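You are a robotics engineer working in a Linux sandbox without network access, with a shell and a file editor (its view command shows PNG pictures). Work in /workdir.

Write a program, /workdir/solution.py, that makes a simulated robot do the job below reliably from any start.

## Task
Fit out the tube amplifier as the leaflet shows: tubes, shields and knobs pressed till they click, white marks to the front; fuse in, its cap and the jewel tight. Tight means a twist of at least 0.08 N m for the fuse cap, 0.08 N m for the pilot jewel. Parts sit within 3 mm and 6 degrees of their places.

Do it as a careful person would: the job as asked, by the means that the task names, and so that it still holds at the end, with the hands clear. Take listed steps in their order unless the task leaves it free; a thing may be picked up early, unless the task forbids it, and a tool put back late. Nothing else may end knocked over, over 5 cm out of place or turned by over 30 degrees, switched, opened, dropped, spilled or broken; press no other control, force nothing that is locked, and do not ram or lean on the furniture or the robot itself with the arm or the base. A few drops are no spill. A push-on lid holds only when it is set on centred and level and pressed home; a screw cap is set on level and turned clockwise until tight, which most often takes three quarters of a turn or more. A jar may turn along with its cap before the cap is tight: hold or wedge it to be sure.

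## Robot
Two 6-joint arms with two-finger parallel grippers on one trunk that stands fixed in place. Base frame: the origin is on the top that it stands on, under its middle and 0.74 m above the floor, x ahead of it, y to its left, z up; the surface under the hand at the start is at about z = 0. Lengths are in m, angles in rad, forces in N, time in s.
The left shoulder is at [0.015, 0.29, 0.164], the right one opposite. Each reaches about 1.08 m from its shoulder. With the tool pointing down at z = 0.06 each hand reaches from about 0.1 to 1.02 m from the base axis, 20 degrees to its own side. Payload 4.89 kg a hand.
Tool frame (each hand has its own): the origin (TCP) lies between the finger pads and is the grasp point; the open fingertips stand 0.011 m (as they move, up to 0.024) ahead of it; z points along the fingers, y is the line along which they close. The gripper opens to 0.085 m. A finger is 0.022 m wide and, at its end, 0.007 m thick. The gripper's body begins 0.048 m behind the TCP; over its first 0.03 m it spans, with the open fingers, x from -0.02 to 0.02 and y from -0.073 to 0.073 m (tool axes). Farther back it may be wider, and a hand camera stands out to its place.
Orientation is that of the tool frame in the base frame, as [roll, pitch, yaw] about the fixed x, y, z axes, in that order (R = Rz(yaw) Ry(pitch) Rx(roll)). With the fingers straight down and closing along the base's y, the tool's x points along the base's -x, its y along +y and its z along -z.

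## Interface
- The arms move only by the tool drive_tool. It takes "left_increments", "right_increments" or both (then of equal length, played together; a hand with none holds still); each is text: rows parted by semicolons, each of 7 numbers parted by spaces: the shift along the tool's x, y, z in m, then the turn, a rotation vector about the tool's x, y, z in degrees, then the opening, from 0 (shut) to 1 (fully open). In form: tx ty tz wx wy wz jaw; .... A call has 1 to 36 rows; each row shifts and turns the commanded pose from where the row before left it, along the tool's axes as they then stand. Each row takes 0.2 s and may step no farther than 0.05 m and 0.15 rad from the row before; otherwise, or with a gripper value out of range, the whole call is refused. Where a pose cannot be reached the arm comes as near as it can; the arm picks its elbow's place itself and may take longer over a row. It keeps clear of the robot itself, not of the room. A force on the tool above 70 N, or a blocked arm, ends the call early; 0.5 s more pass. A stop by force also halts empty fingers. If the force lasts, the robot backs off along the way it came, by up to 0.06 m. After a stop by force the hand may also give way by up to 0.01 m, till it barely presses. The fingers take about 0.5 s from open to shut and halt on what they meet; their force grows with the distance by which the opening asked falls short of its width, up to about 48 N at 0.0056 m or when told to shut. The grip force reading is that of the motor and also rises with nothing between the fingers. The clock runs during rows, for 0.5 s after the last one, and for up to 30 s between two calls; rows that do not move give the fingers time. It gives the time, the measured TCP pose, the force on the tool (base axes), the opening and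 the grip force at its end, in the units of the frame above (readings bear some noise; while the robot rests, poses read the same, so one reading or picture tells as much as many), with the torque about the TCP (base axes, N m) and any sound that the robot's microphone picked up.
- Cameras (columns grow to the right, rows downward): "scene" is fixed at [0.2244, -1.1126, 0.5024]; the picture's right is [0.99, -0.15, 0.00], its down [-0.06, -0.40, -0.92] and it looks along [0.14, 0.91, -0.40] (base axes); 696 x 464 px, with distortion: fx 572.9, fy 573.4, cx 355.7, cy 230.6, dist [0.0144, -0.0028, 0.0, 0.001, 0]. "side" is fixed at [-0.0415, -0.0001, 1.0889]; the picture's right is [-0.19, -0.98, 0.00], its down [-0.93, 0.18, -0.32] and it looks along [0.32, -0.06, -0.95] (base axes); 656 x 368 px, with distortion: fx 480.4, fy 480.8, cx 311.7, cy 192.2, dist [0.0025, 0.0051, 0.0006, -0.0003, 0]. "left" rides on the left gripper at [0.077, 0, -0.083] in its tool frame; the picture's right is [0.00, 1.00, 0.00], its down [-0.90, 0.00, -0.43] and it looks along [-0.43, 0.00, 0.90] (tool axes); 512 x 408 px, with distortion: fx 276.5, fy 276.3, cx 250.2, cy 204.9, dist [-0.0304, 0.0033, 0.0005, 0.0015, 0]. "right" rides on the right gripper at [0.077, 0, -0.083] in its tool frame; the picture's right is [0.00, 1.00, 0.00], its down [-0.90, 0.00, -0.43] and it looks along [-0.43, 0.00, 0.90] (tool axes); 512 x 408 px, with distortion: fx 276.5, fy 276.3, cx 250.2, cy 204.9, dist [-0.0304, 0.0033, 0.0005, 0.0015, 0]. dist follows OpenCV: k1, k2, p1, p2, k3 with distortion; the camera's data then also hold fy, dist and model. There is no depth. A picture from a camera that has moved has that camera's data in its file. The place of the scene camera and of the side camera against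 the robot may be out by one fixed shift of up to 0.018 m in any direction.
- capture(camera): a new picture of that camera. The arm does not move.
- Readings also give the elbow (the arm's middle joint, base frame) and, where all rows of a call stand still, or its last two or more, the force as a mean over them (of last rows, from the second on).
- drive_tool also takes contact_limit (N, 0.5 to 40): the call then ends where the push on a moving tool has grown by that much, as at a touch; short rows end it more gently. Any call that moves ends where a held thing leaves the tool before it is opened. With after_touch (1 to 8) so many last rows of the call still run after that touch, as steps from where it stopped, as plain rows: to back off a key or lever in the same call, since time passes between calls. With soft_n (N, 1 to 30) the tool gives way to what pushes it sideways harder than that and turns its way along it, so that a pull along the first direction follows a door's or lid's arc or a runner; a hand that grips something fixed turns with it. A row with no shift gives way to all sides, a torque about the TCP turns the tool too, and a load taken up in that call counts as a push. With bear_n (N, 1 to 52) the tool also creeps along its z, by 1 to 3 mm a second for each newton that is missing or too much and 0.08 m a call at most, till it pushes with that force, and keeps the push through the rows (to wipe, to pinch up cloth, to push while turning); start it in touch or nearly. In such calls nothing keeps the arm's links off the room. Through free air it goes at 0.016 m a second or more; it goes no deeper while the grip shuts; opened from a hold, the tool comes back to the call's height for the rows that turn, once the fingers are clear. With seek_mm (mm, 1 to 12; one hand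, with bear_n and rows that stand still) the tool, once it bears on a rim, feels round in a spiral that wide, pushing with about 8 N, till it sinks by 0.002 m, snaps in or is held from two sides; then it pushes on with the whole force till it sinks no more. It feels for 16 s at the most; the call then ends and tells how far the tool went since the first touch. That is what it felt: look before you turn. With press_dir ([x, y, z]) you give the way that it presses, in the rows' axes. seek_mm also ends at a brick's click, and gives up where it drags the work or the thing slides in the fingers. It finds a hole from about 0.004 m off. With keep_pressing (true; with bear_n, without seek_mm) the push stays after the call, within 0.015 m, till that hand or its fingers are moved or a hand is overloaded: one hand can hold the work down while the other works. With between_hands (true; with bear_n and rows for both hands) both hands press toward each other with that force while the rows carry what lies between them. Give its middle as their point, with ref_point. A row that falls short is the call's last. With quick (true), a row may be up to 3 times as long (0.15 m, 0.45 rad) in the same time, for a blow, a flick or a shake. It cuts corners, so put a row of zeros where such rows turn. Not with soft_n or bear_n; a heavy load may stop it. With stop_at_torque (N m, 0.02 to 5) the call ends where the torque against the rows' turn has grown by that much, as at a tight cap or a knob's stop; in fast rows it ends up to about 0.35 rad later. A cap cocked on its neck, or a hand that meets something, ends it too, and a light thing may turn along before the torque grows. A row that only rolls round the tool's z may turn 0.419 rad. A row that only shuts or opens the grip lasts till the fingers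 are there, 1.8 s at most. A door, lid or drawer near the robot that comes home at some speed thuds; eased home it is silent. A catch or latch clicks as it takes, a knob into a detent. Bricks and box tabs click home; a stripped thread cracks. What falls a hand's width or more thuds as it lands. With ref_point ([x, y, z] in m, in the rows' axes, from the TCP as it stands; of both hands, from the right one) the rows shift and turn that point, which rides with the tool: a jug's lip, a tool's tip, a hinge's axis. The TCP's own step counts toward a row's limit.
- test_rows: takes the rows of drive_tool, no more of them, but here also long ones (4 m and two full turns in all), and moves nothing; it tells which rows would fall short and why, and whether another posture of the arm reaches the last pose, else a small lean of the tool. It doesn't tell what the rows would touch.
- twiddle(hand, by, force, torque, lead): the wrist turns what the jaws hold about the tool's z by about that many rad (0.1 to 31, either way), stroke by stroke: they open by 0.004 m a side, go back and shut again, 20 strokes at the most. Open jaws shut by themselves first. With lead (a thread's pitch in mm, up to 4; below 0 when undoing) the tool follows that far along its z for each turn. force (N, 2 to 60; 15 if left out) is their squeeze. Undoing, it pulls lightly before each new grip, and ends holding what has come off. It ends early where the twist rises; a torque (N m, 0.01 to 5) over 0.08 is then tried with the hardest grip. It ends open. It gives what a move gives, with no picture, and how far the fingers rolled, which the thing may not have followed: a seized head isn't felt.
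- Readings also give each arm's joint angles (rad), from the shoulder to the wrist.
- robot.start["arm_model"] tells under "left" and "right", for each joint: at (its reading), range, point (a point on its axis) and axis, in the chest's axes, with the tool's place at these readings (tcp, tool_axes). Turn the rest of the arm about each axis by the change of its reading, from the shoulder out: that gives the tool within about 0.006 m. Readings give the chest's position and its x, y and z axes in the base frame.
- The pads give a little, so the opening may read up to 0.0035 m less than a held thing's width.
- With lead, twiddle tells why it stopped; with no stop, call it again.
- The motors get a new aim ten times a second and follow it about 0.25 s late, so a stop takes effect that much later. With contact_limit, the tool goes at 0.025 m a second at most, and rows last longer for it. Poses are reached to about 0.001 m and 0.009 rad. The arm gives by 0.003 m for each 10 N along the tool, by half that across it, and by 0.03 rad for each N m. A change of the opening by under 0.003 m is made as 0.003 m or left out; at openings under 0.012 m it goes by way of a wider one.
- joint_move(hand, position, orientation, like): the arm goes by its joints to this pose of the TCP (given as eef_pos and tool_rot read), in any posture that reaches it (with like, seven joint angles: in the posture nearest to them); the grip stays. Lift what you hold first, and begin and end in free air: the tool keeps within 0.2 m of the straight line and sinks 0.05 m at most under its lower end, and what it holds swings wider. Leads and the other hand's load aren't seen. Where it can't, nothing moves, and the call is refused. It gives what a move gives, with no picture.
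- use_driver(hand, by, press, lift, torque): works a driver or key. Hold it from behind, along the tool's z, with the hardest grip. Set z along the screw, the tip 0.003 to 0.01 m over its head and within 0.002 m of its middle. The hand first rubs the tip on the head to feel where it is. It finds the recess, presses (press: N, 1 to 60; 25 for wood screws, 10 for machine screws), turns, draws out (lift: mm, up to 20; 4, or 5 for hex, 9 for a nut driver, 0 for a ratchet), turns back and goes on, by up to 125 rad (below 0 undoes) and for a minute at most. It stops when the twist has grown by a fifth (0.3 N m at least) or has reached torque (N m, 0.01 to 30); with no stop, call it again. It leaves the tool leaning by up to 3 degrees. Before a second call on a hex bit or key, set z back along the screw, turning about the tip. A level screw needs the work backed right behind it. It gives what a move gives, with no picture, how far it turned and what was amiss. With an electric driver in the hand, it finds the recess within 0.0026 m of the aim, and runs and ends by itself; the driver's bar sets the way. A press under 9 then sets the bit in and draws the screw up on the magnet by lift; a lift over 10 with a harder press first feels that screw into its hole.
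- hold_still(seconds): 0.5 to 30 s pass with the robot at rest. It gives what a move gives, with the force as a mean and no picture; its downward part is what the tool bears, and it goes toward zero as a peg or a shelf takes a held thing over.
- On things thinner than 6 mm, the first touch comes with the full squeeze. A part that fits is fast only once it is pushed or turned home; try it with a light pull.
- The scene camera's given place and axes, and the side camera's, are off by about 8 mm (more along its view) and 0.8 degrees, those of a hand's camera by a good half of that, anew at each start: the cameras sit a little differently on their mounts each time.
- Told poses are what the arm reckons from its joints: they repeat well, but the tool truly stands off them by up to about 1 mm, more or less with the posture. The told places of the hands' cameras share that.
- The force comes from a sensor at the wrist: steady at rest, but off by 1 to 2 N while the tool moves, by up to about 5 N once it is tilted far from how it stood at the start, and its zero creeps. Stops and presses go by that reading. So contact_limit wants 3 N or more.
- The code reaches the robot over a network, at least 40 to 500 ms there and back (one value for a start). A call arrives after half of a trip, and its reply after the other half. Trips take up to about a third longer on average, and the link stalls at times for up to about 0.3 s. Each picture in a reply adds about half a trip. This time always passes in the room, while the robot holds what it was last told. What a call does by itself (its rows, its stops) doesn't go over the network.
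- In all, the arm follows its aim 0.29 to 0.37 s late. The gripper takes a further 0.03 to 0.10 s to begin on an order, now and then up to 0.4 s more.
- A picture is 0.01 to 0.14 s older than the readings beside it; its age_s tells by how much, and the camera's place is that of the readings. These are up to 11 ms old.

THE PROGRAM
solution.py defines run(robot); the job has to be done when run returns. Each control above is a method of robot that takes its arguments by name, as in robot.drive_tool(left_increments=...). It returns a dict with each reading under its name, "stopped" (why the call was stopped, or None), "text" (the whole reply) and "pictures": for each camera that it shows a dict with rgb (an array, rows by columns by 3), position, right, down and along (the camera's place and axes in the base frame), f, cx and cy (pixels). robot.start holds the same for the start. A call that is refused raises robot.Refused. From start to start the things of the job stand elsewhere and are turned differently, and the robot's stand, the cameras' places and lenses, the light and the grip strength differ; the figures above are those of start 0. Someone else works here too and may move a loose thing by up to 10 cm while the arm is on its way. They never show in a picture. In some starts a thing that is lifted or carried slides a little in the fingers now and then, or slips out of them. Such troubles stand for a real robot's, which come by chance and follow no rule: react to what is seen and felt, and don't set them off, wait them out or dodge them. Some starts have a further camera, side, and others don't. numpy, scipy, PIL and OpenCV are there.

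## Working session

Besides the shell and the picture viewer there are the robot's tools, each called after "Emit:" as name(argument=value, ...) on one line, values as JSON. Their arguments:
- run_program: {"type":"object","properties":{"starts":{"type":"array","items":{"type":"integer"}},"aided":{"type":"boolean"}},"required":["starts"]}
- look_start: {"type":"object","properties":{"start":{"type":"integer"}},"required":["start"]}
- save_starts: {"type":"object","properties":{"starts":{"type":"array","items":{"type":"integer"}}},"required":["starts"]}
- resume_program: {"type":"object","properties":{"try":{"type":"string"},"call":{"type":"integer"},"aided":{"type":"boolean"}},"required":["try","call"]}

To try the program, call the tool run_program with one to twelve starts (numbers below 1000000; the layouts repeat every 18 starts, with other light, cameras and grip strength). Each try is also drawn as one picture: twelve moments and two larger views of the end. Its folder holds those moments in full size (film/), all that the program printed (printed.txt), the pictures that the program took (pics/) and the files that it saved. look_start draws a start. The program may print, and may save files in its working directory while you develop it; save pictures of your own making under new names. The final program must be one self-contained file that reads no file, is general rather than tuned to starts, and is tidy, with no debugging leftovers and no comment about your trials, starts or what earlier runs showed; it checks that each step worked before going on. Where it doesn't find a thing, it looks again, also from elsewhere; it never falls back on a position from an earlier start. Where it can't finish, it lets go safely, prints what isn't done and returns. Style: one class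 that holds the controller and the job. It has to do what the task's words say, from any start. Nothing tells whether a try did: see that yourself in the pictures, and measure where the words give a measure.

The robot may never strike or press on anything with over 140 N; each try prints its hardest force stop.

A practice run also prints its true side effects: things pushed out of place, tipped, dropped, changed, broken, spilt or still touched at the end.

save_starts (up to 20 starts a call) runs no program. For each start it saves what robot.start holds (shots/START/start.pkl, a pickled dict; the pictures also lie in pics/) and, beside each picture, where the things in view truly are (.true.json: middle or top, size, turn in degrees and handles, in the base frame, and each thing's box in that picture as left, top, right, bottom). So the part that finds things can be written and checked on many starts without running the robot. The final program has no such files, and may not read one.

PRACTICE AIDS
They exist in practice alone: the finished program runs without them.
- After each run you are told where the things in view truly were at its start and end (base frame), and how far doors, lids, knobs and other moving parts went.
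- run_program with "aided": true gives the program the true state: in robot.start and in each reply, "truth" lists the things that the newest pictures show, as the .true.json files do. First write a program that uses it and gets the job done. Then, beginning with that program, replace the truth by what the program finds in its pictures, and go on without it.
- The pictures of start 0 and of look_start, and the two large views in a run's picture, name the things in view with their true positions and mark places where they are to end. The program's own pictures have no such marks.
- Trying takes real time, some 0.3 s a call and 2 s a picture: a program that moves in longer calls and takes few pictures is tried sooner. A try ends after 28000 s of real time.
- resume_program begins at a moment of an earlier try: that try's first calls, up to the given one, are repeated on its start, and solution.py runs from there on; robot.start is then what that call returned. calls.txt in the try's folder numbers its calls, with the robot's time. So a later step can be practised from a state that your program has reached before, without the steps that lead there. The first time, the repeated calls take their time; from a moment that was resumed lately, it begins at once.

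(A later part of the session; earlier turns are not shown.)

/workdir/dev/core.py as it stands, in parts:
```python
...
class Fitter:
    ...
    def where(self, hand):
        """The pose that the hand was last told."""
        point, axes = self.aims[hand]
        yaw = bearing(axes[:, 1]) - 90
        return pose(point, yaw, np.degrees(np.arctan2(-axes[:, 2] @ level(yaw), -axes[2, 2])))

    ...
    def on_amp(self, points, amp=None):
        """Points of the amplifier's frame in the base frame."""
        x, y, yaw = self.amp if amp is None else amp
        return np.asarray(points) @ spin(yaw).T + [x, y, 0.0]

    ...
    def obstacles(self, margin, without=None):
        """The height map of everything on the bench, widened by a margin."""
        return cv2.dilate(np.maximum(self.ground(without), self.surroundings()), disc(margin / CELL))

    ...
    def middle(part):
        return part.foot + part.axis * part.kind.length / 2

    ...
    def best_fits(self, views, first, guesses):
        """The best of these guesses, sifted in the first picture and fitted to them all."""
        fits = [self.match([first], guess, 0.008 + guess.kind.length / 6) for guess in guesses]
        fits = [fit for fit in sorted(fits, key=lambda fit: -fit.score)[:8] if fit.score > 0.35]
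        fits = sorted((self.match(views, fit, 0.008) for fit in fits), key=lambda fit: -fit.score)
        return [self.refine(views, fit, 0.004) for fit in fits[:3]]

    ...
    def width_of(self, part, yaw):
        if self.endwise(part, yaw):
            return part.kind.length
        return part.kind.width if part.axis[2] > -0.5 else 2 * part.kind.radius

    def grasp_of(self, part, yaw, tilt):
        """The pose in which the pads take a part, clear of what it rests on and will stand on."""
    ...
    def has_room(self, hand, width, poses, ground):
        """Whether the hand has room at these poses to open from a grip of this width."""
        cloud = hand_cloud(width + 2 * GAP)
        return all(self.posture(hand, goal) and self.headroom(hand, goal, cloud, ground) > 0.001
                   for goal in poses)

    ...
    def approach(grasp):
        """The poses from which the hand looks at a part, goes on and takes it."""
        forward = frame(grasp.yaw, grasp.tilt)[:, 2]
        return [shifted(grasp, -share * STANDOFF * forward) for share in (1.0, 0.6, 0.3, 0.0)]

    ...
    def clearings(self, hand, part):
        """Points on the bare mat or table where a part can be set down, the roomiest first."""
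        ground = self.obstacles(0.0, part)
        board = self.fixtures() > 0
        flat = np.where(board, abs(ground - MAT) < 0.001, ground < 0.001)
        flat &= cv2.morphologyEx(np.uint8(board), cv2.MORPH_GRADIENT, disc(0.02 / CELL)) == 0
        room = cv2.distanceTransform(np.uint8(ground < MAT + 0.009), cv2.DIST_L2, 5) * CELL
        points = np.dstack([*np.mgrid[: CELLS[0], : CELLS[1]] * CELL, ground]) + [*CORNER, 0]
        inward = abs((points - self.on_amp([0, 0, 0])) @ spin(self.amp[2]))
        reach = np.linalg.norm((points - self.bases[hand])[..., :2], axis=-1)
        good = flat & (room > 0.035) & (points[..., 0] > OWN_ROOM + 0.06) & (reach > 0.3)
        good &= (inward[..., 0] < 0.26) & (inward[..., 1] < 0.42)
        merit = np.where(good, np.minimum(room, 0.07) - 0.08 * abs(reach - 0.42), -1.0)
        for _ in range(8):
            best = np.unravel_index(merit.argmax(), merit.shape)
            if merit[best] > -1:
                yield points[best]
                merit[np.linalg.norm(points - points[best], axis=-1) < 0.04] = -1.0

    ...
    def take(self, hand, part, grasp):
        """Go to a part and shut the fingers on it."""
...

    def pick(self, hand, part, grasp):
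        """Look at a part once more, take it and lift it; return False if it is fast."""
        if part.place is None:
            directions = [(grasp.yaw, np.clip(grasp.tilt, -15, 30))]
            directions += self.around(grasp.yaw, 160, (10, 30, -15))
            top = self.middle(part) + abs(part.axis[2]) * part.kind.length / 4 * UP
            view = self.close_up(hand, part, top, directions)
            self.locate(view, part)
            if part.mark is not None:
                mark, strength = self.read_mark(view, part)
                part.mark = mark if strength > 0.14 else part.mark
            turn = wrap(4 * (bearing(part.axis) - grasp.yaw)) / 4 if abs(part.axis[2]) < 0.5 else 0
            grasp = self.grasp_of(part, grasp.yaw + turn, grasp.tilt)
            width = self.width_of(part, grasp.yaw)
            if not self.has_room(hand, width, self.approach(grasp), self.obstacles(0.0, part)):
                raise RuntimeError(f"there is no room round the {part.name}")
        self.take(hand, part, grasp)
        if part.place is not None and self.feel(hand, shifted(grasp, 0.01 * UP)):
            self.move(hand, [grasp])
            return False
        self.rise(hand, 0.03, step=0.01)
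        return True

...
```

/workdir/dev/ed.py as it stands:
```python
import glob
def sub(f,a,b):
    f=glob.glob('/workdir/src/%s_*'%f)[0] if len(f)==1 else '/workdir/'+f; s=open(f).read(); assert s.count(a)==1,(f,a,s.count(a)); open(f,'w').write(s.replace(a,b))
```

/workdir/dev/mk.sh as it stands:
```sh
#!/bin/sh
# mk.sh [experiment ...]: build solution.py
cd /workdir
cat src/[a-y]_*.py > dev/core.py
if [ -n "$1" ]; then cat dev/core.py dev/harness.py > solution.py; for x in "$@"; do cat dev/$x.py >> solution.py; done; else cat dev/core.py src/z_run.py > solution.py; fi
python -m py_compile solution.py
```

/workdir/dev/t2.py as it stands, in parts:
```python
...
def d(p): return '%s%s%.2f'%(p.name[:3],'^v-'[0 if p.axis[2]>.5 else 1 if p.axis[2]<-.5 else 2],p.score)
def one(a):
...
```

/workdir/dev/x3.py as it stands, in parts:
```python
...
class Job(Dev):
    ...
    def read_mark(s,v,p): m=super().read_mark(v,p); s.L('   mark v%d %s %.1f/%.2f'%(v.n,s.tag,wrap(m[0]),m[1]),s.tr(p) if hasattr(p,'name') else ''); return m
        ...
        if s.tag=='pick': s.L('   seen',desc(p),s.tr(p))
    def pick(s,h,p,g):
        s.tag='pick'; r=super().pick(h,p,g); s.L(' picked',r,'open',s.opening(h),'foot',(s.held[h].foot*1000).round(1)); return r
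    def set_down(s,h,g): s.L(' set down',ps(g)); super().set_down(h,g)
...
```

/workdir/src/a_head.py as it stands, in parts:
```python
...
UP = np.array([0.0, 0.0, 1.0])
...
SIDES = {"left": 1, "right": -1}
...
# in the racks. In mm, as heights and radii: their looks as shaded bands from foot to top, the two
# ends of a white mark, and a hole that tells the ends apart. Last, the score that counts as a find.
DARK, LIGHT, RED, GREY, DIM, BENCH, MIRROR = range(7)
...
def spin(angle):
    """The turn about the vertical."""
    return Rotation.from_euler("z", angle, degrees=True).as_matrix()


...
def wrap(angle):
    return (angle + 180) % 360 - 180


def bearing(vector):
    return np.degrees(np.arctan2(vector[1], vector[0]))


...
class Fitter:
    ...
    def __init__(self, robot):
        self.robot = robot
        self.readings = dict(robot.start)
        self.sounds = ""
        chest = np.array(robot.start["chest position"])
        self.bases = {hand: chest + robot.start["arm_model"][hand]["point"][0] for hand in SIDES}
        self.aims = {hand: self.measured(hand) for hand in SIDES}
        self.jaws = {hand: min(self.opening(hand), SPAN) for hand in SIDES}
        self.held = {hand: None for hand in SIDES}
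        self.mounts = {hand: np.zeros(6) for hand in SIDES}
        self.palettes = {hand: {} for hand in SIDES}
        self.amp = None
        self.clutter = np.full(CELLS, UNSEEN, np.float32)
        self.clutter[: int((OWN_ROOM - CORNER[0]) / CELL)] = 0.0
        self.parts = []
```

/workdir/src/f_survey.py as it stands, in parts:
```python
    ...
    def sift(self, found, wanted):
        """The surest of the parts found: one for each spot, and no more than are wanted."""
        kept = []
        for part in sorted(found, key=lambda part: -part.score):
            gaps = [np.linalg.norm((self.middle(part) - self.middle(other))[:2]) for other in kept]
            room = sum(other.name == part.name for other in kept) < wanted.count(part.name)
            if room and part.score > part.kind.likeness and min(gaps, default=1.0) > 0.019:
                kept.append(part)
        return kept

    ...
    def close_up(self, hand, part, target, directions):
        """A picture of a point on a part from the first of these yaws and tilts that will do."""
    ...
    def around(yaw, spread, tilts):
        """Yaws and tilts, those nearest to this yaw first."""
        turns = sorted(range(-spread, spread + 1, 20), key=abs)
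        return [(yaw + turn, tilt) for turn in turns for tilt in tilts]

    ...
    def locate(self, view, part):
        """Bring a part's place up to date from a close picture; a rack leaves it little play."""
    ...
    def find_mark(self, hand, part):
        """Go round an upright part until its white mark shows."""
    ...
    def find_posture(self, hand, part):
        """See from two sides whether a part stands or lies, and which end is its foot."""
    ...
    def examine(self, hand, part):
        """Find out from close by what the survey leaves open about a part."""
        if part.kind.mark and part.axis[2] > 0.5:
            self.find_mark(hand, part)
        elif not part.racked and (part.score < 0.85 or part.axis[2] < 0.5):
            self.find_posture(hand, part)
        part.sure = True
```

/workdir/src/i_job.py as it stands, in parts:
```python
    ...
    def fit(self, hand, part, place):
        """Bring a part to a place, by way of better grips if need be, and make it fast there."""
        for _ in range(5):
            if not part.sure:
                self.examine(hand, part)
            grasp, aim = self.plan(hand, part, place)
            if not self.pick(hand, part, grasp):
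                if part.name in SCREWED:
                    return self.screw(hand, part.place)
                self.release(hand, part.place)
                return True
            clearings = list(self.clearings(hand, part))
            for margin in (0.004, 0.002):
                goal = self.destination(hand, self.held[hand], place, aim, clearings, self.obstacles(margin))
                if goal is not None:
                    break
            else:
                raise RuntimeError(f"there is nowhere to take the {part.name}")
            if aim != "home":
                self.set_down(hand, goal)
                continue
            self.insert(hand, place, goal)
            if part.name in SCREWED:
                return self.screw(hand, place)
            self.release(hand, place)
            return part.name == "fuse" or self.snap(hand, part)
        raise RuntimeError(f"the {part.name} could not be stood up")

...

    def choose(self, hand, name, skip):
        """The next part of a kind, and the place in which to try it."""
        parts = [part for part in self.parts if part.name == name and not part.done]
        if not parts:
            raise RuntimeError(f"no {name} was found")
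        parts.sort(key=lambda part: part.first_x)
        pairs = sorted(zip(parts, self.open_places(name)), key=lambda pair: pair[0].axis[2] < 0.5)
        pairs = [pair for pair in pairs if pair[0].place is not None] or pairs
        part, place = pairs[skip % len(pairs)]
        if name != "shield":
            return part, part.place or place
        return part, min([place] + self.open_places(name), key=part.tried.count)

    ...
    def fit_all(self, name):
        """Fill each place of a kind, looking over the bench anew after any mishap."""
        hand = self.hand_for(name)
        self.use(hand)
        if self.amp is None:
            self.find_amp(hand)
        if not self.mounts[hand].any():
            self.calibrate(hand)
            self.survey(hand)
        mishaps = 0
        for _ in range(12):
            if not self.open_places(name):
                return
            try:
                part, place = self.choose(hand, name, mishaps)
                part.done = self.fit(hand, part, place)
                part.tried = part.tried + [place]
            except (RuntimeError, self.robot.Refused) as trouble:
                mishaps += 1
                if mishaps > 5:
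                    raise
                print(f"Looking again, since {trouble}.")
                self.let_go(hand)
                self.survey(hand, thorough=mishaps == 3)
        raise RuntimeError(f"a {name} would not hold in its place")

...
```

```bash
cd /workdir/dev; cat > p.py <<'E'
from ed import sub
import re
sub('e','''        fits = [fit for fit in sorted(fits, key=lambda fit: -fit.score)[:8] if fit.score > 0.35]
''','''        fits.sort(key=lambda fit: -fit.score - 0.1 * abs(fit.axis[2]))
        fits = [fit for fit in fits[:8] if fit.score > 0.35]
''')
sub('f','''        if part.kind.mark and part.axis[2] > 0.5:
            self.find_mark(hand, part)
        elif not part.racked and (part.score < 0.85 or part.axis[2] < 0.5):
            self.find_posture(hand, part)
''','''        part.mark = None
        if not part.racked and (part.score < part.kind.scores[1] or part.axis[2] < 0.5):
            self.find_posture(hand, part)
        if part.kind.mark and part.axis[2] > 0.5:
            self.find_mark(hand, part)
''')
s=open('/workdir/src/a_head.py').read()
sure=iter([.85,.85,.85,.85,.85,1.0,.85,.66])
s=re.sub(r'likeness=([\d.]+)',lambda m:'scores=(%s, %s)'%(m[1],next(sure)),s)
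s=s.replace("Last, the score that counts as a find.","Last, the scores from which a match\n# counts as a find, and as a sure one.")
open('/workdir/src/a_head.py','w').write(s)
s=open('/workdir/src/f_survey.py').read().replace('kind.likeness','kind.scores[0]'); open('/workdir/src/f_survey.py','w').write(s)
# clearings
sub('g','''        inward = abs((points - self.on_amp([0, 0, 0])) @ spin(self.amp[2]))
''','''        local = (points - self.on_amp([0, 0, 0])) @ spin(self.amp[2])
        beside = local[..., 1] * SIDES[hand] > 0.2
''')
sub('g','''        good &= (inward[..., 0] < 0.26) & (inward[..., 1] < 0.42)
        merit = np.where(good, np.minimum(room, 0.07) - 0.08 * abs(reach - 0.42), -1.0)
''','''        good &= (abs(local[..., 0]) < 0.26) & (abs(local[..., 1]) < 0.42)
        merit = np.minimum(room, 0.07) - 0.08 * abs(reach - 0.42) + 0.03 * beside
        merit[~good] = -1.0
''')
# pick: sight first, plan again if need be
sub('h','''    def pick(self, hand, part, grasp):
        """Look at a part once more, take it and lift it; return False if it is fast."""
        if part.place is None:
            directions = [(grasp.yaw, np.clip(grasp.tilt, -15, 30))]
            directions += self.around(grasp.yaw, 160, (10, 30, -15))
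            top = self.middle(part) + abs(part.axis[2]) * part.kind.length / 4 * UP
            view = self.close_up(hand, part, top, directions)
            self.locate(view, part)
            if part.mark is not None:
                mark, strength = self.read_mark(view, part)
                part.mark = mark if strength > 0.14 else part.mark
            turn = wrap(4 * (bearing(part.axis) - grasp.yaw)) / 4 if abs(part.axis[2]) < 0.5 else 0
            grasp = self.grasp_of(part, grasp.yaw + turn, grasp.tilt)
            width = self.width_of(part, grasp.yaw)
            if not self.has_room(hand, width, self.approach(grasp), self.obstacles(0.0, part)):
                raise RuntimeError(f"there is no room round the {part.name}")
        self.take(hand, part, grasp)
''','''    def last_look(self, hand, part, grasp):
        """Look at a loose part once more; return the grip set right, or None if it has no room."""
        yaw = grasp.yaw + 60 * (self.mishaps // 2)
        directions = [(yaw, np.clip(grasp.tilt, -15, 30))] + self.around(yaw, 160, (10, 30, -15))
        top = self.middle(part) + abs(part.axis[2]) * part.kind.length / 4 * UP
        view = self.close_up(hand, part, top, directions)
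        self.locate(view, part)
        if part.mark is not None:
            mark, strength = self.read_mark(view, part)
            part.mark = mark if strength > 0.14 else part.mark
        turn = wrap(4 * (bearing(part.axis) - grasp.yaw)) / 4 if abs(part.axis[2]) < 0.5 else 0
        grasp = self.grasp_of(part, grasp.yaw + turn, grasp.tilt)
        width = self.width_of(part, grasp.yaw)
        free = self.has_room(hand, width, self.approach(grasp), self.obstacles(0.0, part))
        return grasp if free else None

    def pick(self, hand, part, grasp):
        """Take a part and lift it; return False if it is fast."""
        self.take(hand, part, grasp)
''')
sub('i','''        for _ in range(5):
            if not part.sure:''','''        for _ in range(7):
            if not part.sure:''')
sub('i','''            if not self.pick(hand, part, grasp):''','''            if part.place is None:
                grasp = self.last_look(hand, part, grasp)
            if grasp is None:
                continue
            if not self.pick(hand, part, grasp):''')
s=open('/workdir/src/i_job.py').read()
s=s.replace('def choose(self, hand, name, skip)','def choose(self, name)').replace('pairs[skip % len(pairs)]','pairs[self.mishaps % len(pairs)]').replace('self.choose(hand, name, mishaps)','self.choose(name)')
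s=s.replace('        mishaps = 0','        self.mishaps = 0').replace('    mishaps += 1','    self.mishaps += 1').replace('if mishaps > 5','if self.mishaps > 6').replace('thorough=mishaps == 3','thorough=self.mishaps == 3').replace('range(12)','range(14)')
open('/workdir/src/i_job.py','w').write(s)
sub('a','''        self.parts = []
''','''        self.parts = []
        self.mishaps = 0
''')
sub('dev/x3.py',"""    def pick(s,h,p,g):
        s.tag='pick'; r=""","""    def last_look(s,h,p,g): s.tag='pick'; return super().last_look(h,p,g)
    def pick(s,h,p,g):
        r=""")
E
python p.py; sh mk.sh x3; grep -n likeness ../src/*.py; python t2.py 031/4:34-40:kno | head -5; python t1.py '032_*' | grep -c WRONG;  python tp.py 032/73 032/74 032/84 032/86:342| cut -c1-150; cat sm.sh
```

```text
../src/e_parts.py:31:                likeness = ramp(strength, 0.3, 0.6)
../src/e_parts.py:32:                bench = np.maximum(bench, likeness * ramp(view.grey / palette[name].mean(), dimmest, dimmest + 0.15))
031/4:34-40:kno
  knob T0 [ -72 -200   22]: kno^0.77/2 kno-0.65/3 kno-0.63/5
  knob T0 [  42 -338   22]: kno^0.72/1 kno-0.67/1 kno-0.67/1
  knob T0 [  -3 -282   22]: kno^0.73/1 kno-0.62/2 kno-0.61/2
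  knob T0 [-122 -299   22]: kno^0.75/2 kno-0.72/0 kno-0.72/0
1
032/73 jewel [ 0.374 -0.346  0.023] [0. 0. 1.] y0 t0 home 0.021 -> [ 0.304 -0.131  0.099] y0 t0 0.6
032/73 fuse cap [ 0.452 -0.371  0.01 ] [0. 1. 0.] y-92 t-20 upright 0.021 -> [ 0.426 -0.255  0.034] y-89 t70 0.6
032/74 shield [ 0.434 -0.29   0.027] [-0.2  1.   0. ] y104 t-30 lying 0.03 -> [ 0.427 -0.471  0.029] y-59 t-30 0.9
032/74 jewel [ 0.457 -0.345  0.023] [0. 0. 1.] y-44 t0 home 0.021 -> [ 0.303 -0.183  0.099] y0 t0 0.5
032/74 fuse cap [ 0.411 -0.381  0.025] [0. 0. 1.] y0 t0 home 0.021 -> [0.302 0.081 0.119] y0 t0 0.6
032/84 shield [ 0.502 -0.147  0.027] [0.2 1.  0. ] y-14 t-20 lying 0.055 -> [ 0.456 -0.174  0.038] y-59 t0 1.1
032/84 jewel [ 0.441 -0.306  0.01 ] [0.2 1.  0. ] y80 t45 upright 0.021 -> [ 0.447 -0.29   0.027] y-29 t-45 0.6
032/84 fuse cap [ 0.511 -0.233  0.025] [0. 0. 1.] y0 t0 home 0.021 -> [0.35  0.231 0.119] y0 t0 0.5
#!/bin/sh
# sm.sh NNN: the notable lines of a run's logs
for d in /workdir/runs/$1*; do echo "== $d"; grep -E "TROUBLE|!!|NOT FAST|tighten False|set down|END|VERDICT|Error|STOP|extra views [2-9]" $d/log.txt | cut -c1-${2:-130} | head -${3:-14}; doneTraceback (most recent call last):
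  File "/workdir/dev/tp.py", line 5, in <module>
    run,_,n=a.partition(':'); f=sorted(glob.glob('../runs/%s/state%s*.pkl'%(run.replace('/','_start'),n and '%04d'%int(n))))[-1]
                                ~~~~~~~~~~~~~~~~~~~~~~~~~~~~~~~~~~~~~~~~~~~~~~~~~~~~~~~~~~~~~~~~~~~~~~~~~~~~~~~~~~~~~~~~~~~~^^^^
IndexError: list index out of range
```

Emit:
run_program(starts=[91,92,96,98,99,100,101,102,103,104,105,107], aided=true)

```text
start 91: the program ran to its end; ended at 1767 s after 1109 calls; force stops 0; side effects: none; picture: runs/035_start91/film.png
truly, at the start (base frame, m): glass fuse middle [0.195, 0.235, 0.028], turned -90.0 degrees; rectifier tube middle [0.26, 0.305, 0.052], turned -40.0 degrees; power tube middle [0.39, 0.305, 0.06], turned -150.0 degrees; power tube middle [0.325, 0.305, 0.06], turned -65.0 degrees; preamp tube middle [0.39, 0.235, 0.04], turned -90.0 degrees; tube shield middle [0.422, -0.24, 0.027], turned -42.0 degrees; preamp tube middle [0.325, 0.235, 0.04], turned -90.0 degrees; tube shield middle [0.359, -0.225, 0.04], turned -90.0 degrees; preamp tube middle [0.26, 0.235, 0.04], turned -90.0 degrees; tube shield middle [0.293, -0.225, 0.04], turned -90.0 degrees; fuse cap middle [0.453, -0.371, 0.01], turned 4.0 degrees; pilot jewel middle [0.374, -0.346, 0.023], turned -44.0 degrees; amplifier knob middle [0.224, -0.243, 0.022], turned -95.0 degrees; amplifier knob middle [0.325, -0.291, 0.022], turned -146.0 degrees; amplifier knob middle [0.249, -0.3, 0.022], turned -20.0 degrees; amplifier knob middle [0.188, -0.3, 0.022], turned -110.0 degrees
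truly, at the end (base frame, m): glass fuse middle [0.303, 0.131, 0.09], turned -90.0 degrees; rectifier tube middle [0.367, 0.055, 0.105], turned -90.0 degrees; power tube middle [0.367, -0.057, 0.113], turned -90.0 degrees; power tube middle [0.367, -0.001, 0.113], turned -91.0 degrees; preamp tube middle [0.309, -0.057, 0.096], turned -120.0 degrees; tube shield middle [0.309, 0.055, 0.102], turned 162.0 degrees; preamp tube middle [0.309, -0.001, 0.096], turned -77.0 degrees; tube shield middle [0.309, -0.001, 0.102], turned -135.0 degrees; preamp tube middle [0.309, 0.055, 0.096], turned -90.0 degrees; tube shield middle [0.309, -0.057, 0.102], turned -89.0 degrees; fuse cap middle [0.303, 0.131, 0.098], turned 147.0 degrees; pilot jewel middle [0.303, -0.133, 0.08], turned -58.0 degrees; amplifier knob middle [0.251, 0.03, 0.079], turned -90.0 degrees; amplifier knob middle [0.251, -0.094, 0.079], turned -91.0 degrees; amplifier knob middle [0.251, -0.032, 0.079], turned -90.0 degrees; amplifier knob middle [0.251, 0.092, 0.079], turned -91.0 degrees
The amplifier is fitted out.

start 92: the program ran to its end; ended at 1624 s after 1057 calls; force stops 0; side effects: none; picture: runs/035_start92/film.png
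truly, at the start (base frame, m): glass fuse middle [0.195, 0.185, 0.028], turned -90.0 degrees; rectifier tube middle [0.26, 0.255, 0.052], turned -40.0 degrees; power tube middle [0.39, 0.255, 0.06], turned -150.0 degrees; power tube middle [0.325, 0.255, 0.06], turned -65.0 degrees; preamp tube middle [0.39, 0.185, 0.04], turned -90.0 degrees; tube shield middle [0.424, -0.292, 0.027], turned 104.0 degrees; preamp tube middle [0.325, 0.185, 0.04], turned -90.0 degrees; tube shield middle [0.359, -0.275, 0.04], turned -90.0 degrees; preamp tube middle [0.26, 0.185, 0.04], turned -90.0 degrees; tube shield middle [0.293, -0.275, 0.04], turned -90.0 degrees; fuse cap middle [0.41, -0.38, 0.025], turned -124.0 degrees; pilot jewel middle [0.457, -0.344, 0.023], turned -69.0 degrees; amplifier knob middle [0.225, -0.275, 0.022], turned -55.0 degrees; amplifier knob middle [0.324, -0.368, 0.022], turned -68.0 degrees; amplifier knob middle [0.249, -0.35, 0.022], turned -20.0 degrees; amplifier knob middle [0.188, -0.35, 0.022], turned -110.0 degrees
truly, at the end (base frame, m): glass fuse middle [0.303, 0.082, 0.09], turned -90.0 degrees; rectifier tube middle [0.367, 0.006, 0.105], turned -89.0 degrees; power tube middle [0.366, -0.106, 0.113], turned -90.0 degrees; power tube middle [0.366, -0.05, 0.113], turned -91.0 degrees; preamp tube middle [0.308, -0.106, 0.096], turned -123.0 degrees; tube shield middle [0.309, 0.006, 0.102], turned -49.0 degrees; preamp tube middle [0.308, -0.05, 0.096], turned -78.0 degrees; tube shield middle [0.308, -0.05, 0.102], turned -90.0 degrees; preamp tube middle [0.309, 0.006, 0.096], turned -90.0 degrees; tube shield middle [0.308, -0.106, 0.102], turned -90.0 degrees; fuse cap middle [0.303, 0.082, 0.098], turned -124.0 degrees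; pilot jewel middle [0.302, -0.182, 0.08], turned -70.0 degrees; amplifier knob middle [0.251, -0.019, 0.079], turned -88.0 degrees; amplifier knob middle [0.25, -0.143, 0.079], turned -89.0 degrees; amplifier knob middle [0.25, -0.081, 0.079], turned -89.0 degrees; amplifier knob middle [0.188, -0.35, 0.022], turned -110.0 degrees
Looking again, since the fingers missed the shield.
Looking again, since the knob is no longer where it was seen.
Looking again, since the knob is no longer where it was seen.
Looking again, since the knob is no longer where it was seen.
Looking again, since the knob is no longer where it was seen.
Looking again, since the knob is no longer where it was seen.
Looking again, since the knob is no longer where it was seen.
Gave up, since the knob is no longer where it was seen. Not fitted: 1 x knob.

start 96: the program ran to its end; ended at 1556 s after 988 calls; force stops 0; side effects: none; picture: runs/035_start96/film.png
truly, at the start (base frame, m): rectifier tube middle [0.26, 0.355, 0.052], turned -40.0 degrees; power tube middle [0.39, 0.355, 0.06], turned -150.0 degrees; power tube middle [0.325, 0.355, 0.06], turned -65.0 degrees; preamp tube middle [0.39, 0.285, 0.04], turned -90.0 degrees; tube shield middle [0.425, -0.175, 0.04], turned -90.0 degrees; preamp tube middle [0.325, 0.285, 0.04], turned -90.0 degrees; tube shield middle [0.359, -0.175, 0.04], turned -90.0 degrees; preamp tube middle [0.26, 0.285, 0.04], turned -90.0 degrees; tube shield middle [0.312, -0.182, 0.027], turned 0.0 degrees; fuse cap middle [0.352, -0.225, 0.025], turned -91.0 degrees; pilot jewel middle [0.408, -0.334, 0.011], turned 180.0 degrees; amplifier knob middle [0.225, -0.175, 0.022], turned -55.0 degrees; amplifier knob middle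 [0.31, -0.25, 0.022], turned -140.0 degrees; amplifier knob middle [0.249, -0.25, 0.022], turned -20.0 degrees; amplifier knob middle [0.188, -0.263, 0.022], turned -64.0 degrees; amplifier leaflet middle [0.585, -0.34, 0.133], turned -90.0 degrees
truly, at the end (base frame, m): glass fuse middle [0.302, 0.183, 0.09], turned -76.0 degrees; rectifier tube middle [0.366, 0.107, 0.105], turned -90.0 degrees; power tube middle [0.366, -0.005, 0.113], turned -89.0 degrees; power tube middle [0.366, 0.051, 0.113], turned -89.0 degrees; preamp tube middle [0.308, -0.005, 0.096], turned -120.0 degrees; tube shield middle [0.308, 0.107, 0.102], turned -89.0 degrees; preamp tube middle [0.308, 0.051, 0.096], turned -75.0 degrees; tube shield middle [0.308, 0.051, 0.102], turned -31.0 degrees; preamp tube middle [0.308, 0.107, 0.096], turned -90.0 degrees; tube shield middle [0.308, -0.005, 0.102], turned -45.0 degrees; fuse cap middle [0.302, 0.183, 0.098], turned -91.0 degrees; pilot jewel middle [0.302, -0.081, 0.08], turned 180.0 degrees; amplifier knob middle [0.25, 0.082, 0.079], turned -91.0 degrees; amplifier knob middle [0.25, -0.042, 0.079], turned -88.0 degrees; amplifier knob middle [0.25, 0.02, 0.079], turned -90.0 degrees; amplifier knob middle [0.25, 0.144, 0.079], turned -88.0 degrees
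Looking again, since the fingers missed the shield.
The amplifier is fitted out.

start 98: the program ran to its end; ended at 1445 s after 965 calls; force stops 0; side effects: none; picture: runs/035_start98/film.png
truly, at the start (base frame, m): glass fuse middle [0.245, 0.185, 0.028], turned -90.0 degrees; rectifier tube middle [0.31, 0.255, 0.052], turned -40.0 degrees; power tube middle [0.44, 0.255, 0.06], turned -150.0 degrees; power tube middle [0.375, 0.255, 0.06], turned -65.0 degrees; preamp tube middle [0.44, 0.185, 0.04], turned -90.0 degrees; tube shield middle [0.475, -0.275, 0.04], turned -90.0 degrees; preamp tube middle [0.375, 0.185, 0.04], turned -90.0 degrees; tube shield middle [0.409, -0.275, 0.04], turned -90.0 degrees; preamp tube middle [0.31, 0.185, 0.04], turned -90.0 degrees; tube shield middle [0.343, -0.275, 0.04], turned -90.0 degrees; fuse cap middle [0.363, -0.395, 0.025], turned 18.0 degrees; pilot jewel middle [0.403, -0.459, 0.01], turned 3.0 degrees; amplifier knob middle [0.267, -0.256, 0.022], turned 29.0 degrees; amplifier knob middle [0.36, -0.35, 0.022], turned -140.0 degrees; amplifier knob middle [0.299, -0.35, 0.022], turned -20.0 degrees; amplifier knob middle [0.236, -0.362, 0.022], turned -38.0 degrees
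truly, at the end (base frame, m): glass fuse middle [0.353, 0.083, 0.09], turned 170.0 degrees; rectifier tube middle [0.416, 0.007, 0.105], turned -90.0 degrees; power tube middle [0.416, -0.105, 0.113], turned -90.0 degrees; power tube middle [0.416, -0.049, 0.113], turned -89.0 degrees; preamp tube middle [0.358, -0.105, 0.096], turned -121.0 degrees; tube shield middle [0.358, 0.007, 0.102], turned -92.0 degrees; preamp tube middle [0.358, -0.049, 0.096], turned -76.0 degrees; tube shield middle [0.358, -0.049, 0.102], turned -135.0 degrees; preamp tube middle [0.358, 0.007, 0.096], turned -90.0 degrees; tube shield middle [0.358, -0.105, 0.102], turned -92.0 degrees; fuse cap middle [0.352, 0.083, 0.098], turned 78.0 degrees; pilot jewel middle [0.352, -0.181, 0.08], turned 133.0 degrees; amplifier knob middle [0.3, -0.018, 0.079], turned -89.0 degrees; amplifier knob middle [0.3, -0.142, 0.079], turned -88.0 degrees; amplifier knob middle [0.3, -0.08, 0.079], turned -89.0 degrees; amplifier knob middle [0.3, 0.044, 0.079], turned -90.0 degrees
Looking again, since the knob is no longer where it was seen.
The amplifier is fitted out.

start 99: the program ran to its end; ended at 1469 s after 972 calls; force stops 0; side effects: none; picture: runs/035_start99/film.png
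truly, at the start (base frame, m): rectifier tube middle [0.26, 0.305, 0.052], turned -40.0 degrees; power tube middle [0.39, 0.305, 0.06], turned -150.0 degrees; power tube middle [0.325, 0.305, 0.06], turned -65.0 degrees; preamp tube middle [0.39, 0.235, 0.04], turned -90.0 degrees; tube shield middle [0.425, -0.225, 0.04], turned -90.0 degrees; preamp tube middle [0.325, 0.235, 0.04], turned -90.0 degrees; tube shield middle [0.359, -0.225, 0.04], turned -90.0 degrees; preamp tube middle [0.26, 0.235, 0.04], turned -90.0 degrees; tube shield middle [0.301, -0.232, 0.027], turned -42.0 degrees; fuse cap middle [0.414, -0.265, 0.025], turned -179.0 degrees; pilot jewel middle [0.377, -0.394, 0.011], turned 31.0 degrees; amplifier knob middle [0.225, -0.225, 0.022], turned -55.0 degrees; amplifier knob middle [0.31, -0.3, 0.022], turned -140.0 degrees; amplifier knob middle [0.249, -0.3, 0.022], turned -20.0 degrees; amplifier knob middle [0.188, -0.3, 0.022], turned -110.0 degrees; amplifier leaflet middle [0.585, -0.39, 0.133], turned -90.0 degrees
truly, at the end (base frame, m): glass fuse middle [0.303, 0.131, 0.09], turned -90.0 degrees; rectifier tube middle [0.367, 0.055, 0.105], turned -90.0 degrees; power tube middle [0.367, -0.057, 0.113], turned -89.0 degrees; power tube middle [0.367, -0.001, 0.113], turned -89.0 degrees; preamp tube middle [0.309, -0.057, 0.096], turned -119.0 degrees; tube shield middle [0.309, 0.055, 0.102], turned -90.0 degrees; preamp tube middle [0.309, -0.001, 0.096], turned -78.0 degrees; tube shield middle [0.309, -0.001, 0.102], turned -135.0 degrees; preamp tube middle [0.309, 0.055, 0.096], turned -90.0 degrees; tube shield middle [0.309, -0.057, 0.102], turned -161.0 degrees; fuse cap middle [0.303, 0.131, 0.098], turned -179.0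 degrees; pilot jewel middle [0.303, -0.133, 0.08], turned -74.0 degrees; amplifier knob middle [0.251, 0.03, 0.079], turned -92.0 degrees; amplifier knob middle [0.251, -0.094, 0.079], turned -89.0 degrees; amplifier knob middle [0.251, -0.032, 0.079], turned -91.0 degrees; amplifier knob middle [0.251, 0.092, 0.079], turned -91.0 degrees
Looking again, since the fingers missed the knob.
The amplifier is fitted out.

start 100: the program ran to its end; ended at 1335 s after 914 calls; force stops 0; side effects: none; picture: runs/035_start100/film.png
truly, at the start (base frame, m): glass fuse middle [0.195, 0.285, 0.028], turned -90.0 degrees; rectifier tube middle [0.26, 0.355, 0.052], turned -40.0 degrees; power tube middle [0.39, 0.355, 0.06], turned -150.0 degrees; power tube middle [0.325, 0.355, 0.06], turned -65.0 degrees; preamp tube middle [0.39, 0.285, 0.04], turned -90.0 degrees; tube shield middle [0.425, -0.175, 0.04], turned -90.0 degrees; preamp tube middle [0.325, 0.285, 0.04], turned -90.0 degrees; tube shield middle [0.359, -0.175, 0.04], turned -90.0 degrees; preamp tube middle [0.26, 0.285, 0.04], turned -90.0 degrees; tube shield middle [0.293, -0.175, 0.04], turned -90.0 degrees; fuse cap middle [0.422, -0.325, 0.01], turned -4.0 degrees; pilot jewel middle [0.414, -0.228, 0.023], turned -72.0 degrees; amplifier knob middle [0.21, -0.166, 0.022], turned 94.0 degrees; amplifier knob middle [0.326, -0.241, 0.022], turned 68.0 degrees; amplifier knob middle [0.249, -0.25, 0.022], turned -20.0 degrees; amplifier knob middle [0.188, -0.25, 0.022], turned -110.0 degrees
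truly, at the end (base frame, m): glass fuse middle [0.302, 0.183, 0.09], turned -75.0 degrees; rectifier tube middle [0.366, 0.107, 0.105], turned -90.0 degrees; power tube middle [0.366, -0.005, 0.113], turned -90.0 degrees; power tube middle [0.366, 0.051, 0.113], turned -89.0 degrees; preamp tube middle [0.308, -0.005, 0.096], turned -121.0 degrees; tube shield middle [0.308, 0.107, 0.102], turned -90.0 degrees; preamp tube middle [0.308, 0.051, 0.096], turned -76.0 degrees; tube shield middle [0.308, 0.051, 0.102], turned -135.0 degrees; preamp tube middle [0.308, 0.107, 0.096], turned -90.0 degrees; tube shield middle [0.308, -0.005, 0.102], turned -91.0 degrees; fuse cap middle [0.302, 0.183, 0.098], turned -81.0 degrees; pilot jewel middle [0.302, -0.081, 0.08], turned -72.0 degrees; amplifier knob middle [0.25, 0.082, 0.079], turned -88.0 degrees; amplifier knob middle [0.25, -0.042, 0.079], turned -90.0 degrees; amplifier knob middle [0.25, 0.02, 0.079], turned -90.0 degrees; amplifier knob middle [0.25, 0.144, 0.079], turned -88.0 degrees
The amplifier is fitted out.

start 101: the program ran to its end; ended at 1486 s after 931 calls; force stops 0; side effects: none; picture: runs/035_start101/film.png
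truly, at the start (base frame, m): rectifier tube middle [0.26, 0.305, 0.052], turned -40.0 degrees; power tube middle [0.39, 0.305, 0.06], turned -150.0 degrees; power tube middle [0.325, 0.305, 0.06], turned -65.0 degrees; preamp tube middle [0.39, 0.235, 0.04], turned -90.0 degrees; tube shield middle [0.425, -0.225, 0.04], turned -90.0 degrees; preamp tube middle [0.325, 0.235, 0.04], turned -90.0 degrees; tube shield middle [0.359, -0.225, 0.04], turned -90.0 degrees; preamp tube middle [0.26, 0.235, 0.04], turned -90.0 degrees; tube shield middle [0.293, -0.225, 0.04], turned -90.0 degrees; fuse cap middle [0.453, -0.338, 0.025], turned 100.0 degrees; pilot jewel middle [0.398, -0.415, 0.01], turned -5.0 degrees; amplifier knob middle [0.24, -0.22, 0.022], turned 13.0 degrees; amplifier knob middle [0.31, -0.3, 0.022], turned -140.0 degrees; amplifier knob middle [0.249, -0.3, 0.022], turned -20.0 degrees; amplifier knob middle [0.188, -0.3, 0.022], turned -110.0 degrees; amplifier leaflet middle [0.585, -0.39, 0.133], turned -90.0 degrees
truly, at the end (base frame, m): glass fuse middle [0.303, 0.132, 0.09], turned -170.0 degrees; rectifier tube middle [0.367, 0.055, 0.105], turned -89.0 degrees; power tube middle [0.367, -0.057, 0.113], turned -90.0 degrees; power tube middle [0.367, -0.001, 0.113], turned -89.0 degrees; preamp tube middle [0.309, -0.057, 0.096], turned -121.0 degrees; tube shield middle [0.309, 0.055, 0.102], turned -90.0 degrees; preamp tube middle [0.309, -0.001, 0.096], turned -79.0 degrees; tube shield middle [0.309, -0.001, 0.102], turned -135.0 degrees; preamp tube middle [0.309, 0.055, 0.096], turned -91.0 degrees; tube shield middle [0.309, -0.057, 0.102], turned -90.0 degrees; fuse cap middle [0.303, 0.131, 0.098], turned 94.0 degrees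; pilot jewel middle [0.302, -0.133, 0.08], turned 73.0 degrees; amplifier knob middle [0.251, 0.03, 0.079], turned -91.0 degrees; amplifier knob middle [0.25, -0.094, 0.079], turned -90.0 degrees; amplifier knob middle [0.251, -0.032, 0.079], turned -91.0 degrees; amplifier knob middle [0.251, 0.092, 0.079], turned -91.0 degrees
Looking again, since the fingers missed the fuse cap.
The amplifier is fitted out.

start 102: the program ran to its end; ended at 1571 s after 985 calls; force stops 0; side effects: none; picture: runs/035_start102/film.png
truly, at the start (base frame, m): glass fuse middle [0.245, 0.335, 0.028], turned -90.0 degrees; rectifier tube middle [0.31, 0.405, 0.052], turned -40.0 degrees; power tube middle [0.44, 0.405, 0.06], turned -150.0 degrees; power tube middle [0.375, 0.405, 0.06], turned -65.0 degrees; preamp tube middle [0.44, 0.335, 0.04], turned -90.0 degrees; tube shield middle [0.492, -0.144, 0.027], turned 73.0 degrees; preamp tube middle [0.375, 0.335, 0.04], turned -90.0 degrees; tube shield middle [0.409, -0.125, 0.04], turned -90.0 degrees; preamp tube middle [0.31, 0.335, 0.04], turned -90.0 degrees; tube shield middle [0.343, -0.125, 0.04], turned -90.0 degrees; fuse cap middle [0.512, -0.233, 0.025], turned 124.0 degrees; pilot jewel middle [0.44, -0.306, 0.01], turned 168.0 degrees; amplifier knob middle [0.275, -0.125, 0.022], turned -55.0 degrees; amplifier knob middle [0.374, -0.191, 0.022], turned -111.0 degrees; amplifier knob middle [0.299, -0.2, 0.022], turned -20.0 degrees; amplifier knob middle [0.238, -0.2, 0.022], turned -110.0 degrees
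truly, at the end (base frame, m): glass fuse middle [0.353, 0.232, 0.09], turned -90.0 degrees; rectifier tube middle [0.416, 0.156, 0.105], turned -90.0 degrees; power tube middle [0.416, 0.044, 0.113], turned -88.0 degrees; power tube middle [0.416, 0.1, 0.113], turned -90.0 degrees; preamp tube middle [0.358, 0.044, 0.096], turned -122.0 degrees; tube shield middle [0.358, 0.156, 0.102], turned -14.0 degrees; preamp tube middle [0.358, 0.1, 0.096], turned -76.0 degrees; tube shield middle [0.358, 0.1, 0.102], turned -135.0 degrees; preamp tube middle [0.358, 0.156, 0.096], turned -89.0 degrees; tube shield middle [0.358, 0.044, 0.102], turned -93.0 degrees; fuse cap middle [0.353, 0.232, 0.098], turned 123.0 degrees; pilot jewel middle [0.352, -0.032, 0.08], turned 24.0 degrees; amplifier knob middle [0.3, 0.131, 0.079], turned -90.0 degrees; amplifier knob middle [0.3, 0.007, 0.079], turned -90.0 degrees; amplifier knob middle [0.3, 0.069, 0.079], turned -90.0 degrees; amplifier knob middle [0.301, 0.193, 0.079], turned -89.0 degrees
Looking again, since the shield is no longer where it was seen.
Looking again, since the shield is no longer where it was seen.
The amplifier is fitted out.

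start 103: the program ran to its end; ended at 1584 s after 1001 calls; force stops 0; side effects: none; picture: runs/035_start103/film.png
truly, at the start (base frame, m): rectifier tube middle [0.26, 0.205, 0.052], turned -40.0 degrees; power tube middle [0.39, 0.205, 0.06], turned -150.0 degrees; power tube middle [0.325, 0.205, 0.06], turned -65.0 degrees; preamp tube middle [0.39, 0.135, 0.04], turned -90.0 degrees; tube shield middle [0.425, -0.325, 0.04], turned -90.0 degrees; preamp tube middle [0.325, 0.135, 0.04], turned -90.0 degrees; tube shield middle [0.37, -0.342, 0.027], turned -66.0 degrees; preamp tube middle [0.26, 0.135, 0.04], turned -90.0 degrees; tube shield middle [0.293, -0.325, 0.04], turned -90.0 degrees; fuse cap middle [0.332, -0.479, 0.01], turned 174.0 degrees; pilot jewel middle [0.465, -0.384, 0.023], turned 93.0 degrees; amplifier knob middle [0.244, -0.339, 0.022], turned -59.0 degrees; amplifier knob middle [0.31, -0.4, 0.022], turned -140.0 degrees; amplifier knob middle [0.249, -0.4, 0.022], turned -20.0 degrees; amplifier knob middle [0.188, -0.4, 0.022], turned -110.0 degrees; red patch lead middle [0.185, -0.65, 0.003]
truly, at the end (base frame, m): glass fuse middle [0.303, 0.029, 0.09], turned -90.0 degrees; rectifier tube middle [0.367, -0.046, 0.105], turned -90.0 degrees; power tube middle [0.367, -0.158, 0.113], turned -90.0 degrees; power tube middle [0.367, -0.102, 0.113], turned -90.0 degrees; preamp tube middle [0.309, -0.158, 0.096], turned -120.0 degrees; tube shield middle [0.309, -0.046, 0.102], turned -89.0 degrees; preamp tube middle [0.309, -0.102, 0.096], turned -75.0 degrees; tube shield middle [0.309, -0.102, 0.102], turned 168.0 degrees; preamp tube middle [0.309, -0.046, 0.096], turned -90.0 degrees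; tube shield middle [0.309, -0.158, 0.102], turned -91.0 degrees; fuse cap middle [0.303, 0.03, 0.098], turned -53.0 degrees; pilot jewel middle [0.303, -0.234, 0.08], turned 94.0 degrees; amplifier knob middle [0.251, -0.071, 0.079], turned -88.0 degrees; amplifier knob middle [0.251, -0.195, 0.079], turned -89.0 degrees; amplifier knob middle [0.251, -0.133, 0.079], turned -91.0 degrees; amplifier knob middle [0.251, -0.009, 0.079], turned -92.0 degrees
The amplifier is fitted out.

start 104: the program ran to its end; ended at 1382 s after 925 calls; force stops 0; side effects: none; picture: runs/035_start104/film.png
truly, at the start (base frame, m): glass fuse middle [0.195, 0.235, 0.028], turned -90.0 degrees; rectifier tube middle [0.26, 0.305, 0.052], turned -40.0 degrees; power tube middle [0.39, 0.305, 0.06], turned -150.0 degrees; power tube middle [0.325, 0.305, 0.06], turned -65.0 degrees; preamp tube middle [0.39, 0.235, 0.04], turned -90.0 degrees; tube shield middle [0.425, -0.225, 0.04], turned -90.0 degrees; preamp tube middle [0.325, 0.235, 0.04], turned -90.0 degrees; tube shield middle [0.359, -0.225, 0.04], turned -90.0 degrees; preamp tube middle [0.26, 0.235, 0.04], turned -90.0 degrees; tube shield middle [0.287, -0.238, 0.027], turned -85.0 degrees; fuse cap middle [0.367, -0.3, 0.025], turned -90.0 degrees; pilot jewel middle [0.381, -0.344, 0.023], turned 37.0 degrees; amplifier knob middle [0.225, -0.225, 0.022], turned -55.0 degrees; amplifier knob middle [0.31, -0.3, 0.022], turned -140.0 degrees; amplifier knob middle [0.249, -0.3, 0.022], turned -20.0 degrees; amplifier knob middle [0.188, -0.3, 0.022], turned -110.0 degrees
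truly, at the end (base frame, m): glass fuse middle [0.303, 0.131, 0.09], turned -90.0 degrees; rectifier tube middle [0.367, 0.055, 0.105], turned -90.0 degrees; power tube middle [0.367, -0.057, 0.113], turned -89.0 degrees; power tube middle [0.367, -0.001, 0.113], turned -90.0 degrees; preamp tube middle [0.309, -0.057, 0.096], turned -124.0 degrees; tube shield middle [0.309, 0.055, 0.102], turned -90.0 degrees; preamp tube middle [0.309, -0.001, 0.096], turned -76.0 degrees; tube shield middle [0.309, -0.001, 0.102], turned -136.0 degrees; preamp tube middle [0.309, 0.055, 0.096], turned -90.0 degrees; tube shield middle [0.309, -0.057, 0.102], turned -131.0 degrees; fuse cap middle [0.303, 0.131, 0.098], turned -60.0 degrees; pilot jewel middle [0.303, -0.133, 0.08], turned 22.0 degrees; amplifier knob middle [0.251, 0.03, 0.079], turned -92.0 degrees; amplifier knob middle [0.251, -0.094, 0.079], turned -89.0 degrees; amplifier knob middle [0.251, -0.032, 0.079], turned -91.0 degrees; amplifier knob middle [0.251, 0.092, 0.079], turned -92.0 degrees
The amplifier is fitted out.

start 105: the program ran to its end; ended at 1517 s after 948 calls; force stops 0; side effects: none; picture: runs/035_start105/film.png
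truly, at the start (base frame, m): rectifier tube middle [0.31, 0.405, 0.052], turned -40.0 degrees; power tube middle [0.44, 0.405, 0.06], turned -150.0 degrees; power tube middle [0.375, 0.405, 0.06], turned -65.0 degrees; preamp tube middle [0.44, 0.335, 0.04], turned -90.0 degrees; tube shield middle [0.475, -0.125, 0.04], turned -90.0 degrees; preamp tube middle [0.375, 0.335, 0.04], turned -90.0 degrees; tube shield middle [0.412, -0.138, 0.027], turned -86.0 degrees; preamp tube middle [0.31, 0.335, 0.04], turned -90.0 degrees; tube shield middle [0.329, -0.136, 0.027], turned 89.0 degrees; fuse cap middle [0.437, -0.228, 0.025], turned -67.0 degrees; pilot jewel middle [0.388, -0.296, 0.01], turned 80.0 degrees; amplifier knob middle [0.275, -0.125, 0.022], turned -55.0 degrees; amplifier knob middle [0.36, -0.2, 0.022], turned -140.0 degrees; amplifier knob middle [0.299, -0.2, 0.022], turned -20.0 degrees; amplifier knob middle [0.238, -0.2, 0.022], turned -110.0 degrees; tour t-shirt middle [0.364, 0.586, 0.035], its own corners (two of the hem, then the upper outer ends) [[0.388, 0.526, 0.001], [0.341, 0.577, 0.001], [0.375, 0.692, 0.001], [0.403, 0.611, 0.001]], the middle of its top edge [0.386, 0.602, 0.077], 17% lying open
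truly, at the end (base frame, m): glass fuse middle [0.352, 0.233, 0.09], turned -91.0 degrees; rectifier tube middle [0.416, 0.157, 0.105], turned -91.0 degrees; power tube middle [0.416, 0.045, 0.113], turned -91.0 degrees; power tube middle [0.416, 0.101, 0.113], turned -91.0 degrees; preamp tube middle [0.358, 0.045, 0.096], turned -120.0 degrees; tube shield middle [0.358, 0.157, 0.102], turned -90.0 degrees; preamp tube middle [0.358, 0.101, 0.096], turned -78.0 degrees; tube shield middle [0.358, 0.101, 0.102], turned 105.0 degrees; preamp tube middle [0.358, 0.157, 0.096], turned -90.0 degrees; tube shield middle [0.358, 0.045, 0.102], turned -47.0 degrees; fuse cap middle [0.352, 0.233, 0.098], turned -68.0 degrees; pilot jewel middle [0.352, -0.031, 0.08], turned -162.0 degrees; amplifier knob middle [0.3, 0.132, 0.079], turned -90.0 degrees; amplifier knob middle [0.3, 0.008, 0.079], turned -89.0 degrees; amplifier knob middle [0.3, 0.07, 0.079], turned -91.0 degrees; amplifier knob middle [0.3, 0.194, 0.079], turned -88.0 degrees
Looking again, since a move was stopped: stopped in row 5 (right hand): the held thing left the tool; the commanded pose is now the measured one.
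The amplifier is fitted out.

start 107: the program ran to its end; ended at 1340 s after 830 calls; force stops 0; side effects: none; picture: runs/035_start107/film.png
truly, at the start (base frame, m): rectifier tube middle [0.31, 0.255, 0.052], turned -40.0 degrees; power tube middle [0.44, 0.255, 0.06], turned -150.0 degrees; power tube middle [0.375, 0.255, 0.06], turned -65.0 degrees; preamp tube middle [0.44, 0.185, 0.04], turned -90.0 degrees; tube shield middle [0.475, -0.275, 0.04], turned -90.0 degrees; preamp tube middle [0.375, 0.185, 0.04], turned -90.0 degrees; tube shield middle [0.409, -0.275, 0.04], turned -90.0 degrees; preamp tube middle [0.31, 0.185, 0.04], turned -90.0 degrees; tube shield middle [0.343, -0.275, 0.04], turned -90.0 degrees; fuse cap middle [0.494, -0.33, 0.025], turned 65.0 degrees; pilot jewel middle [0.366, -0.397, 0.023], turned 161.0 degrees; amplifier knob middle [0.275, -0.275, 0.022], turned -55.0 degrees; amplifier knob middle [0.36, -0.35, 0.022], turned -140.0 degrees; amplifier knob middle [0.299, -0.35, 0.022], turned -20.0 degrees; amplifier knob middle [0.238, -0.35, 0.022], turned -110.0 degrees; amplifier leaflet middle [0.635, -0.44, 0.133], turned -90.0 degrees
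truly, at the end (base frame, m): glass fuse middle [0.353, 0.082, 0.09], turned -67.0 degrees; rectifier tube middle [0.417, 0.005, 0.105], turned -90.0 degrees; power tube middle [0.417, -0.107, 0.113], turned -86.0 degrees; power tube middle [0.417, -0.051, 0.113], turned -90.0 degrees; preamp tube middle [0.359, -0.107, 0.096], turned -122.0 degrees; tube shield middle [0.359, 0.005, 0.102], turned -89.0 degrees; preamp tube middle [0.359, -0.051, 0.096], turned -77.0 degrees; tube shield middle [0.359, -0.051, 0.102], turned -135.0 degrees; preamp tube middle [0.359, 0.005, 0.096], turned -90.0 degrees; tube shield middle [0.359, -0.107, 0.102], turned -44.0 degrees; fuse cap middle [0.353, 0.081, 0.098], turned 65.0 degrees; pilot jewel middle [0.353, -0.183, 0.08], turned -152.0 degrees; amplifier knob middle [0.301, -0.02, 0.079], turned -92.0 degrees; amplifier knob middle [0.301, -0.144, 0.079], turned -90.0 degrees; amplifier knob middle [0.301, -0.082, 0.079], turned -90.0 degrees; amplifier knob middle [0.301, 0.042, 0.079], turned -89.0 degrees
Looking again, since the shield is no longer where it was seen.
The amplifier is fitted out.
```

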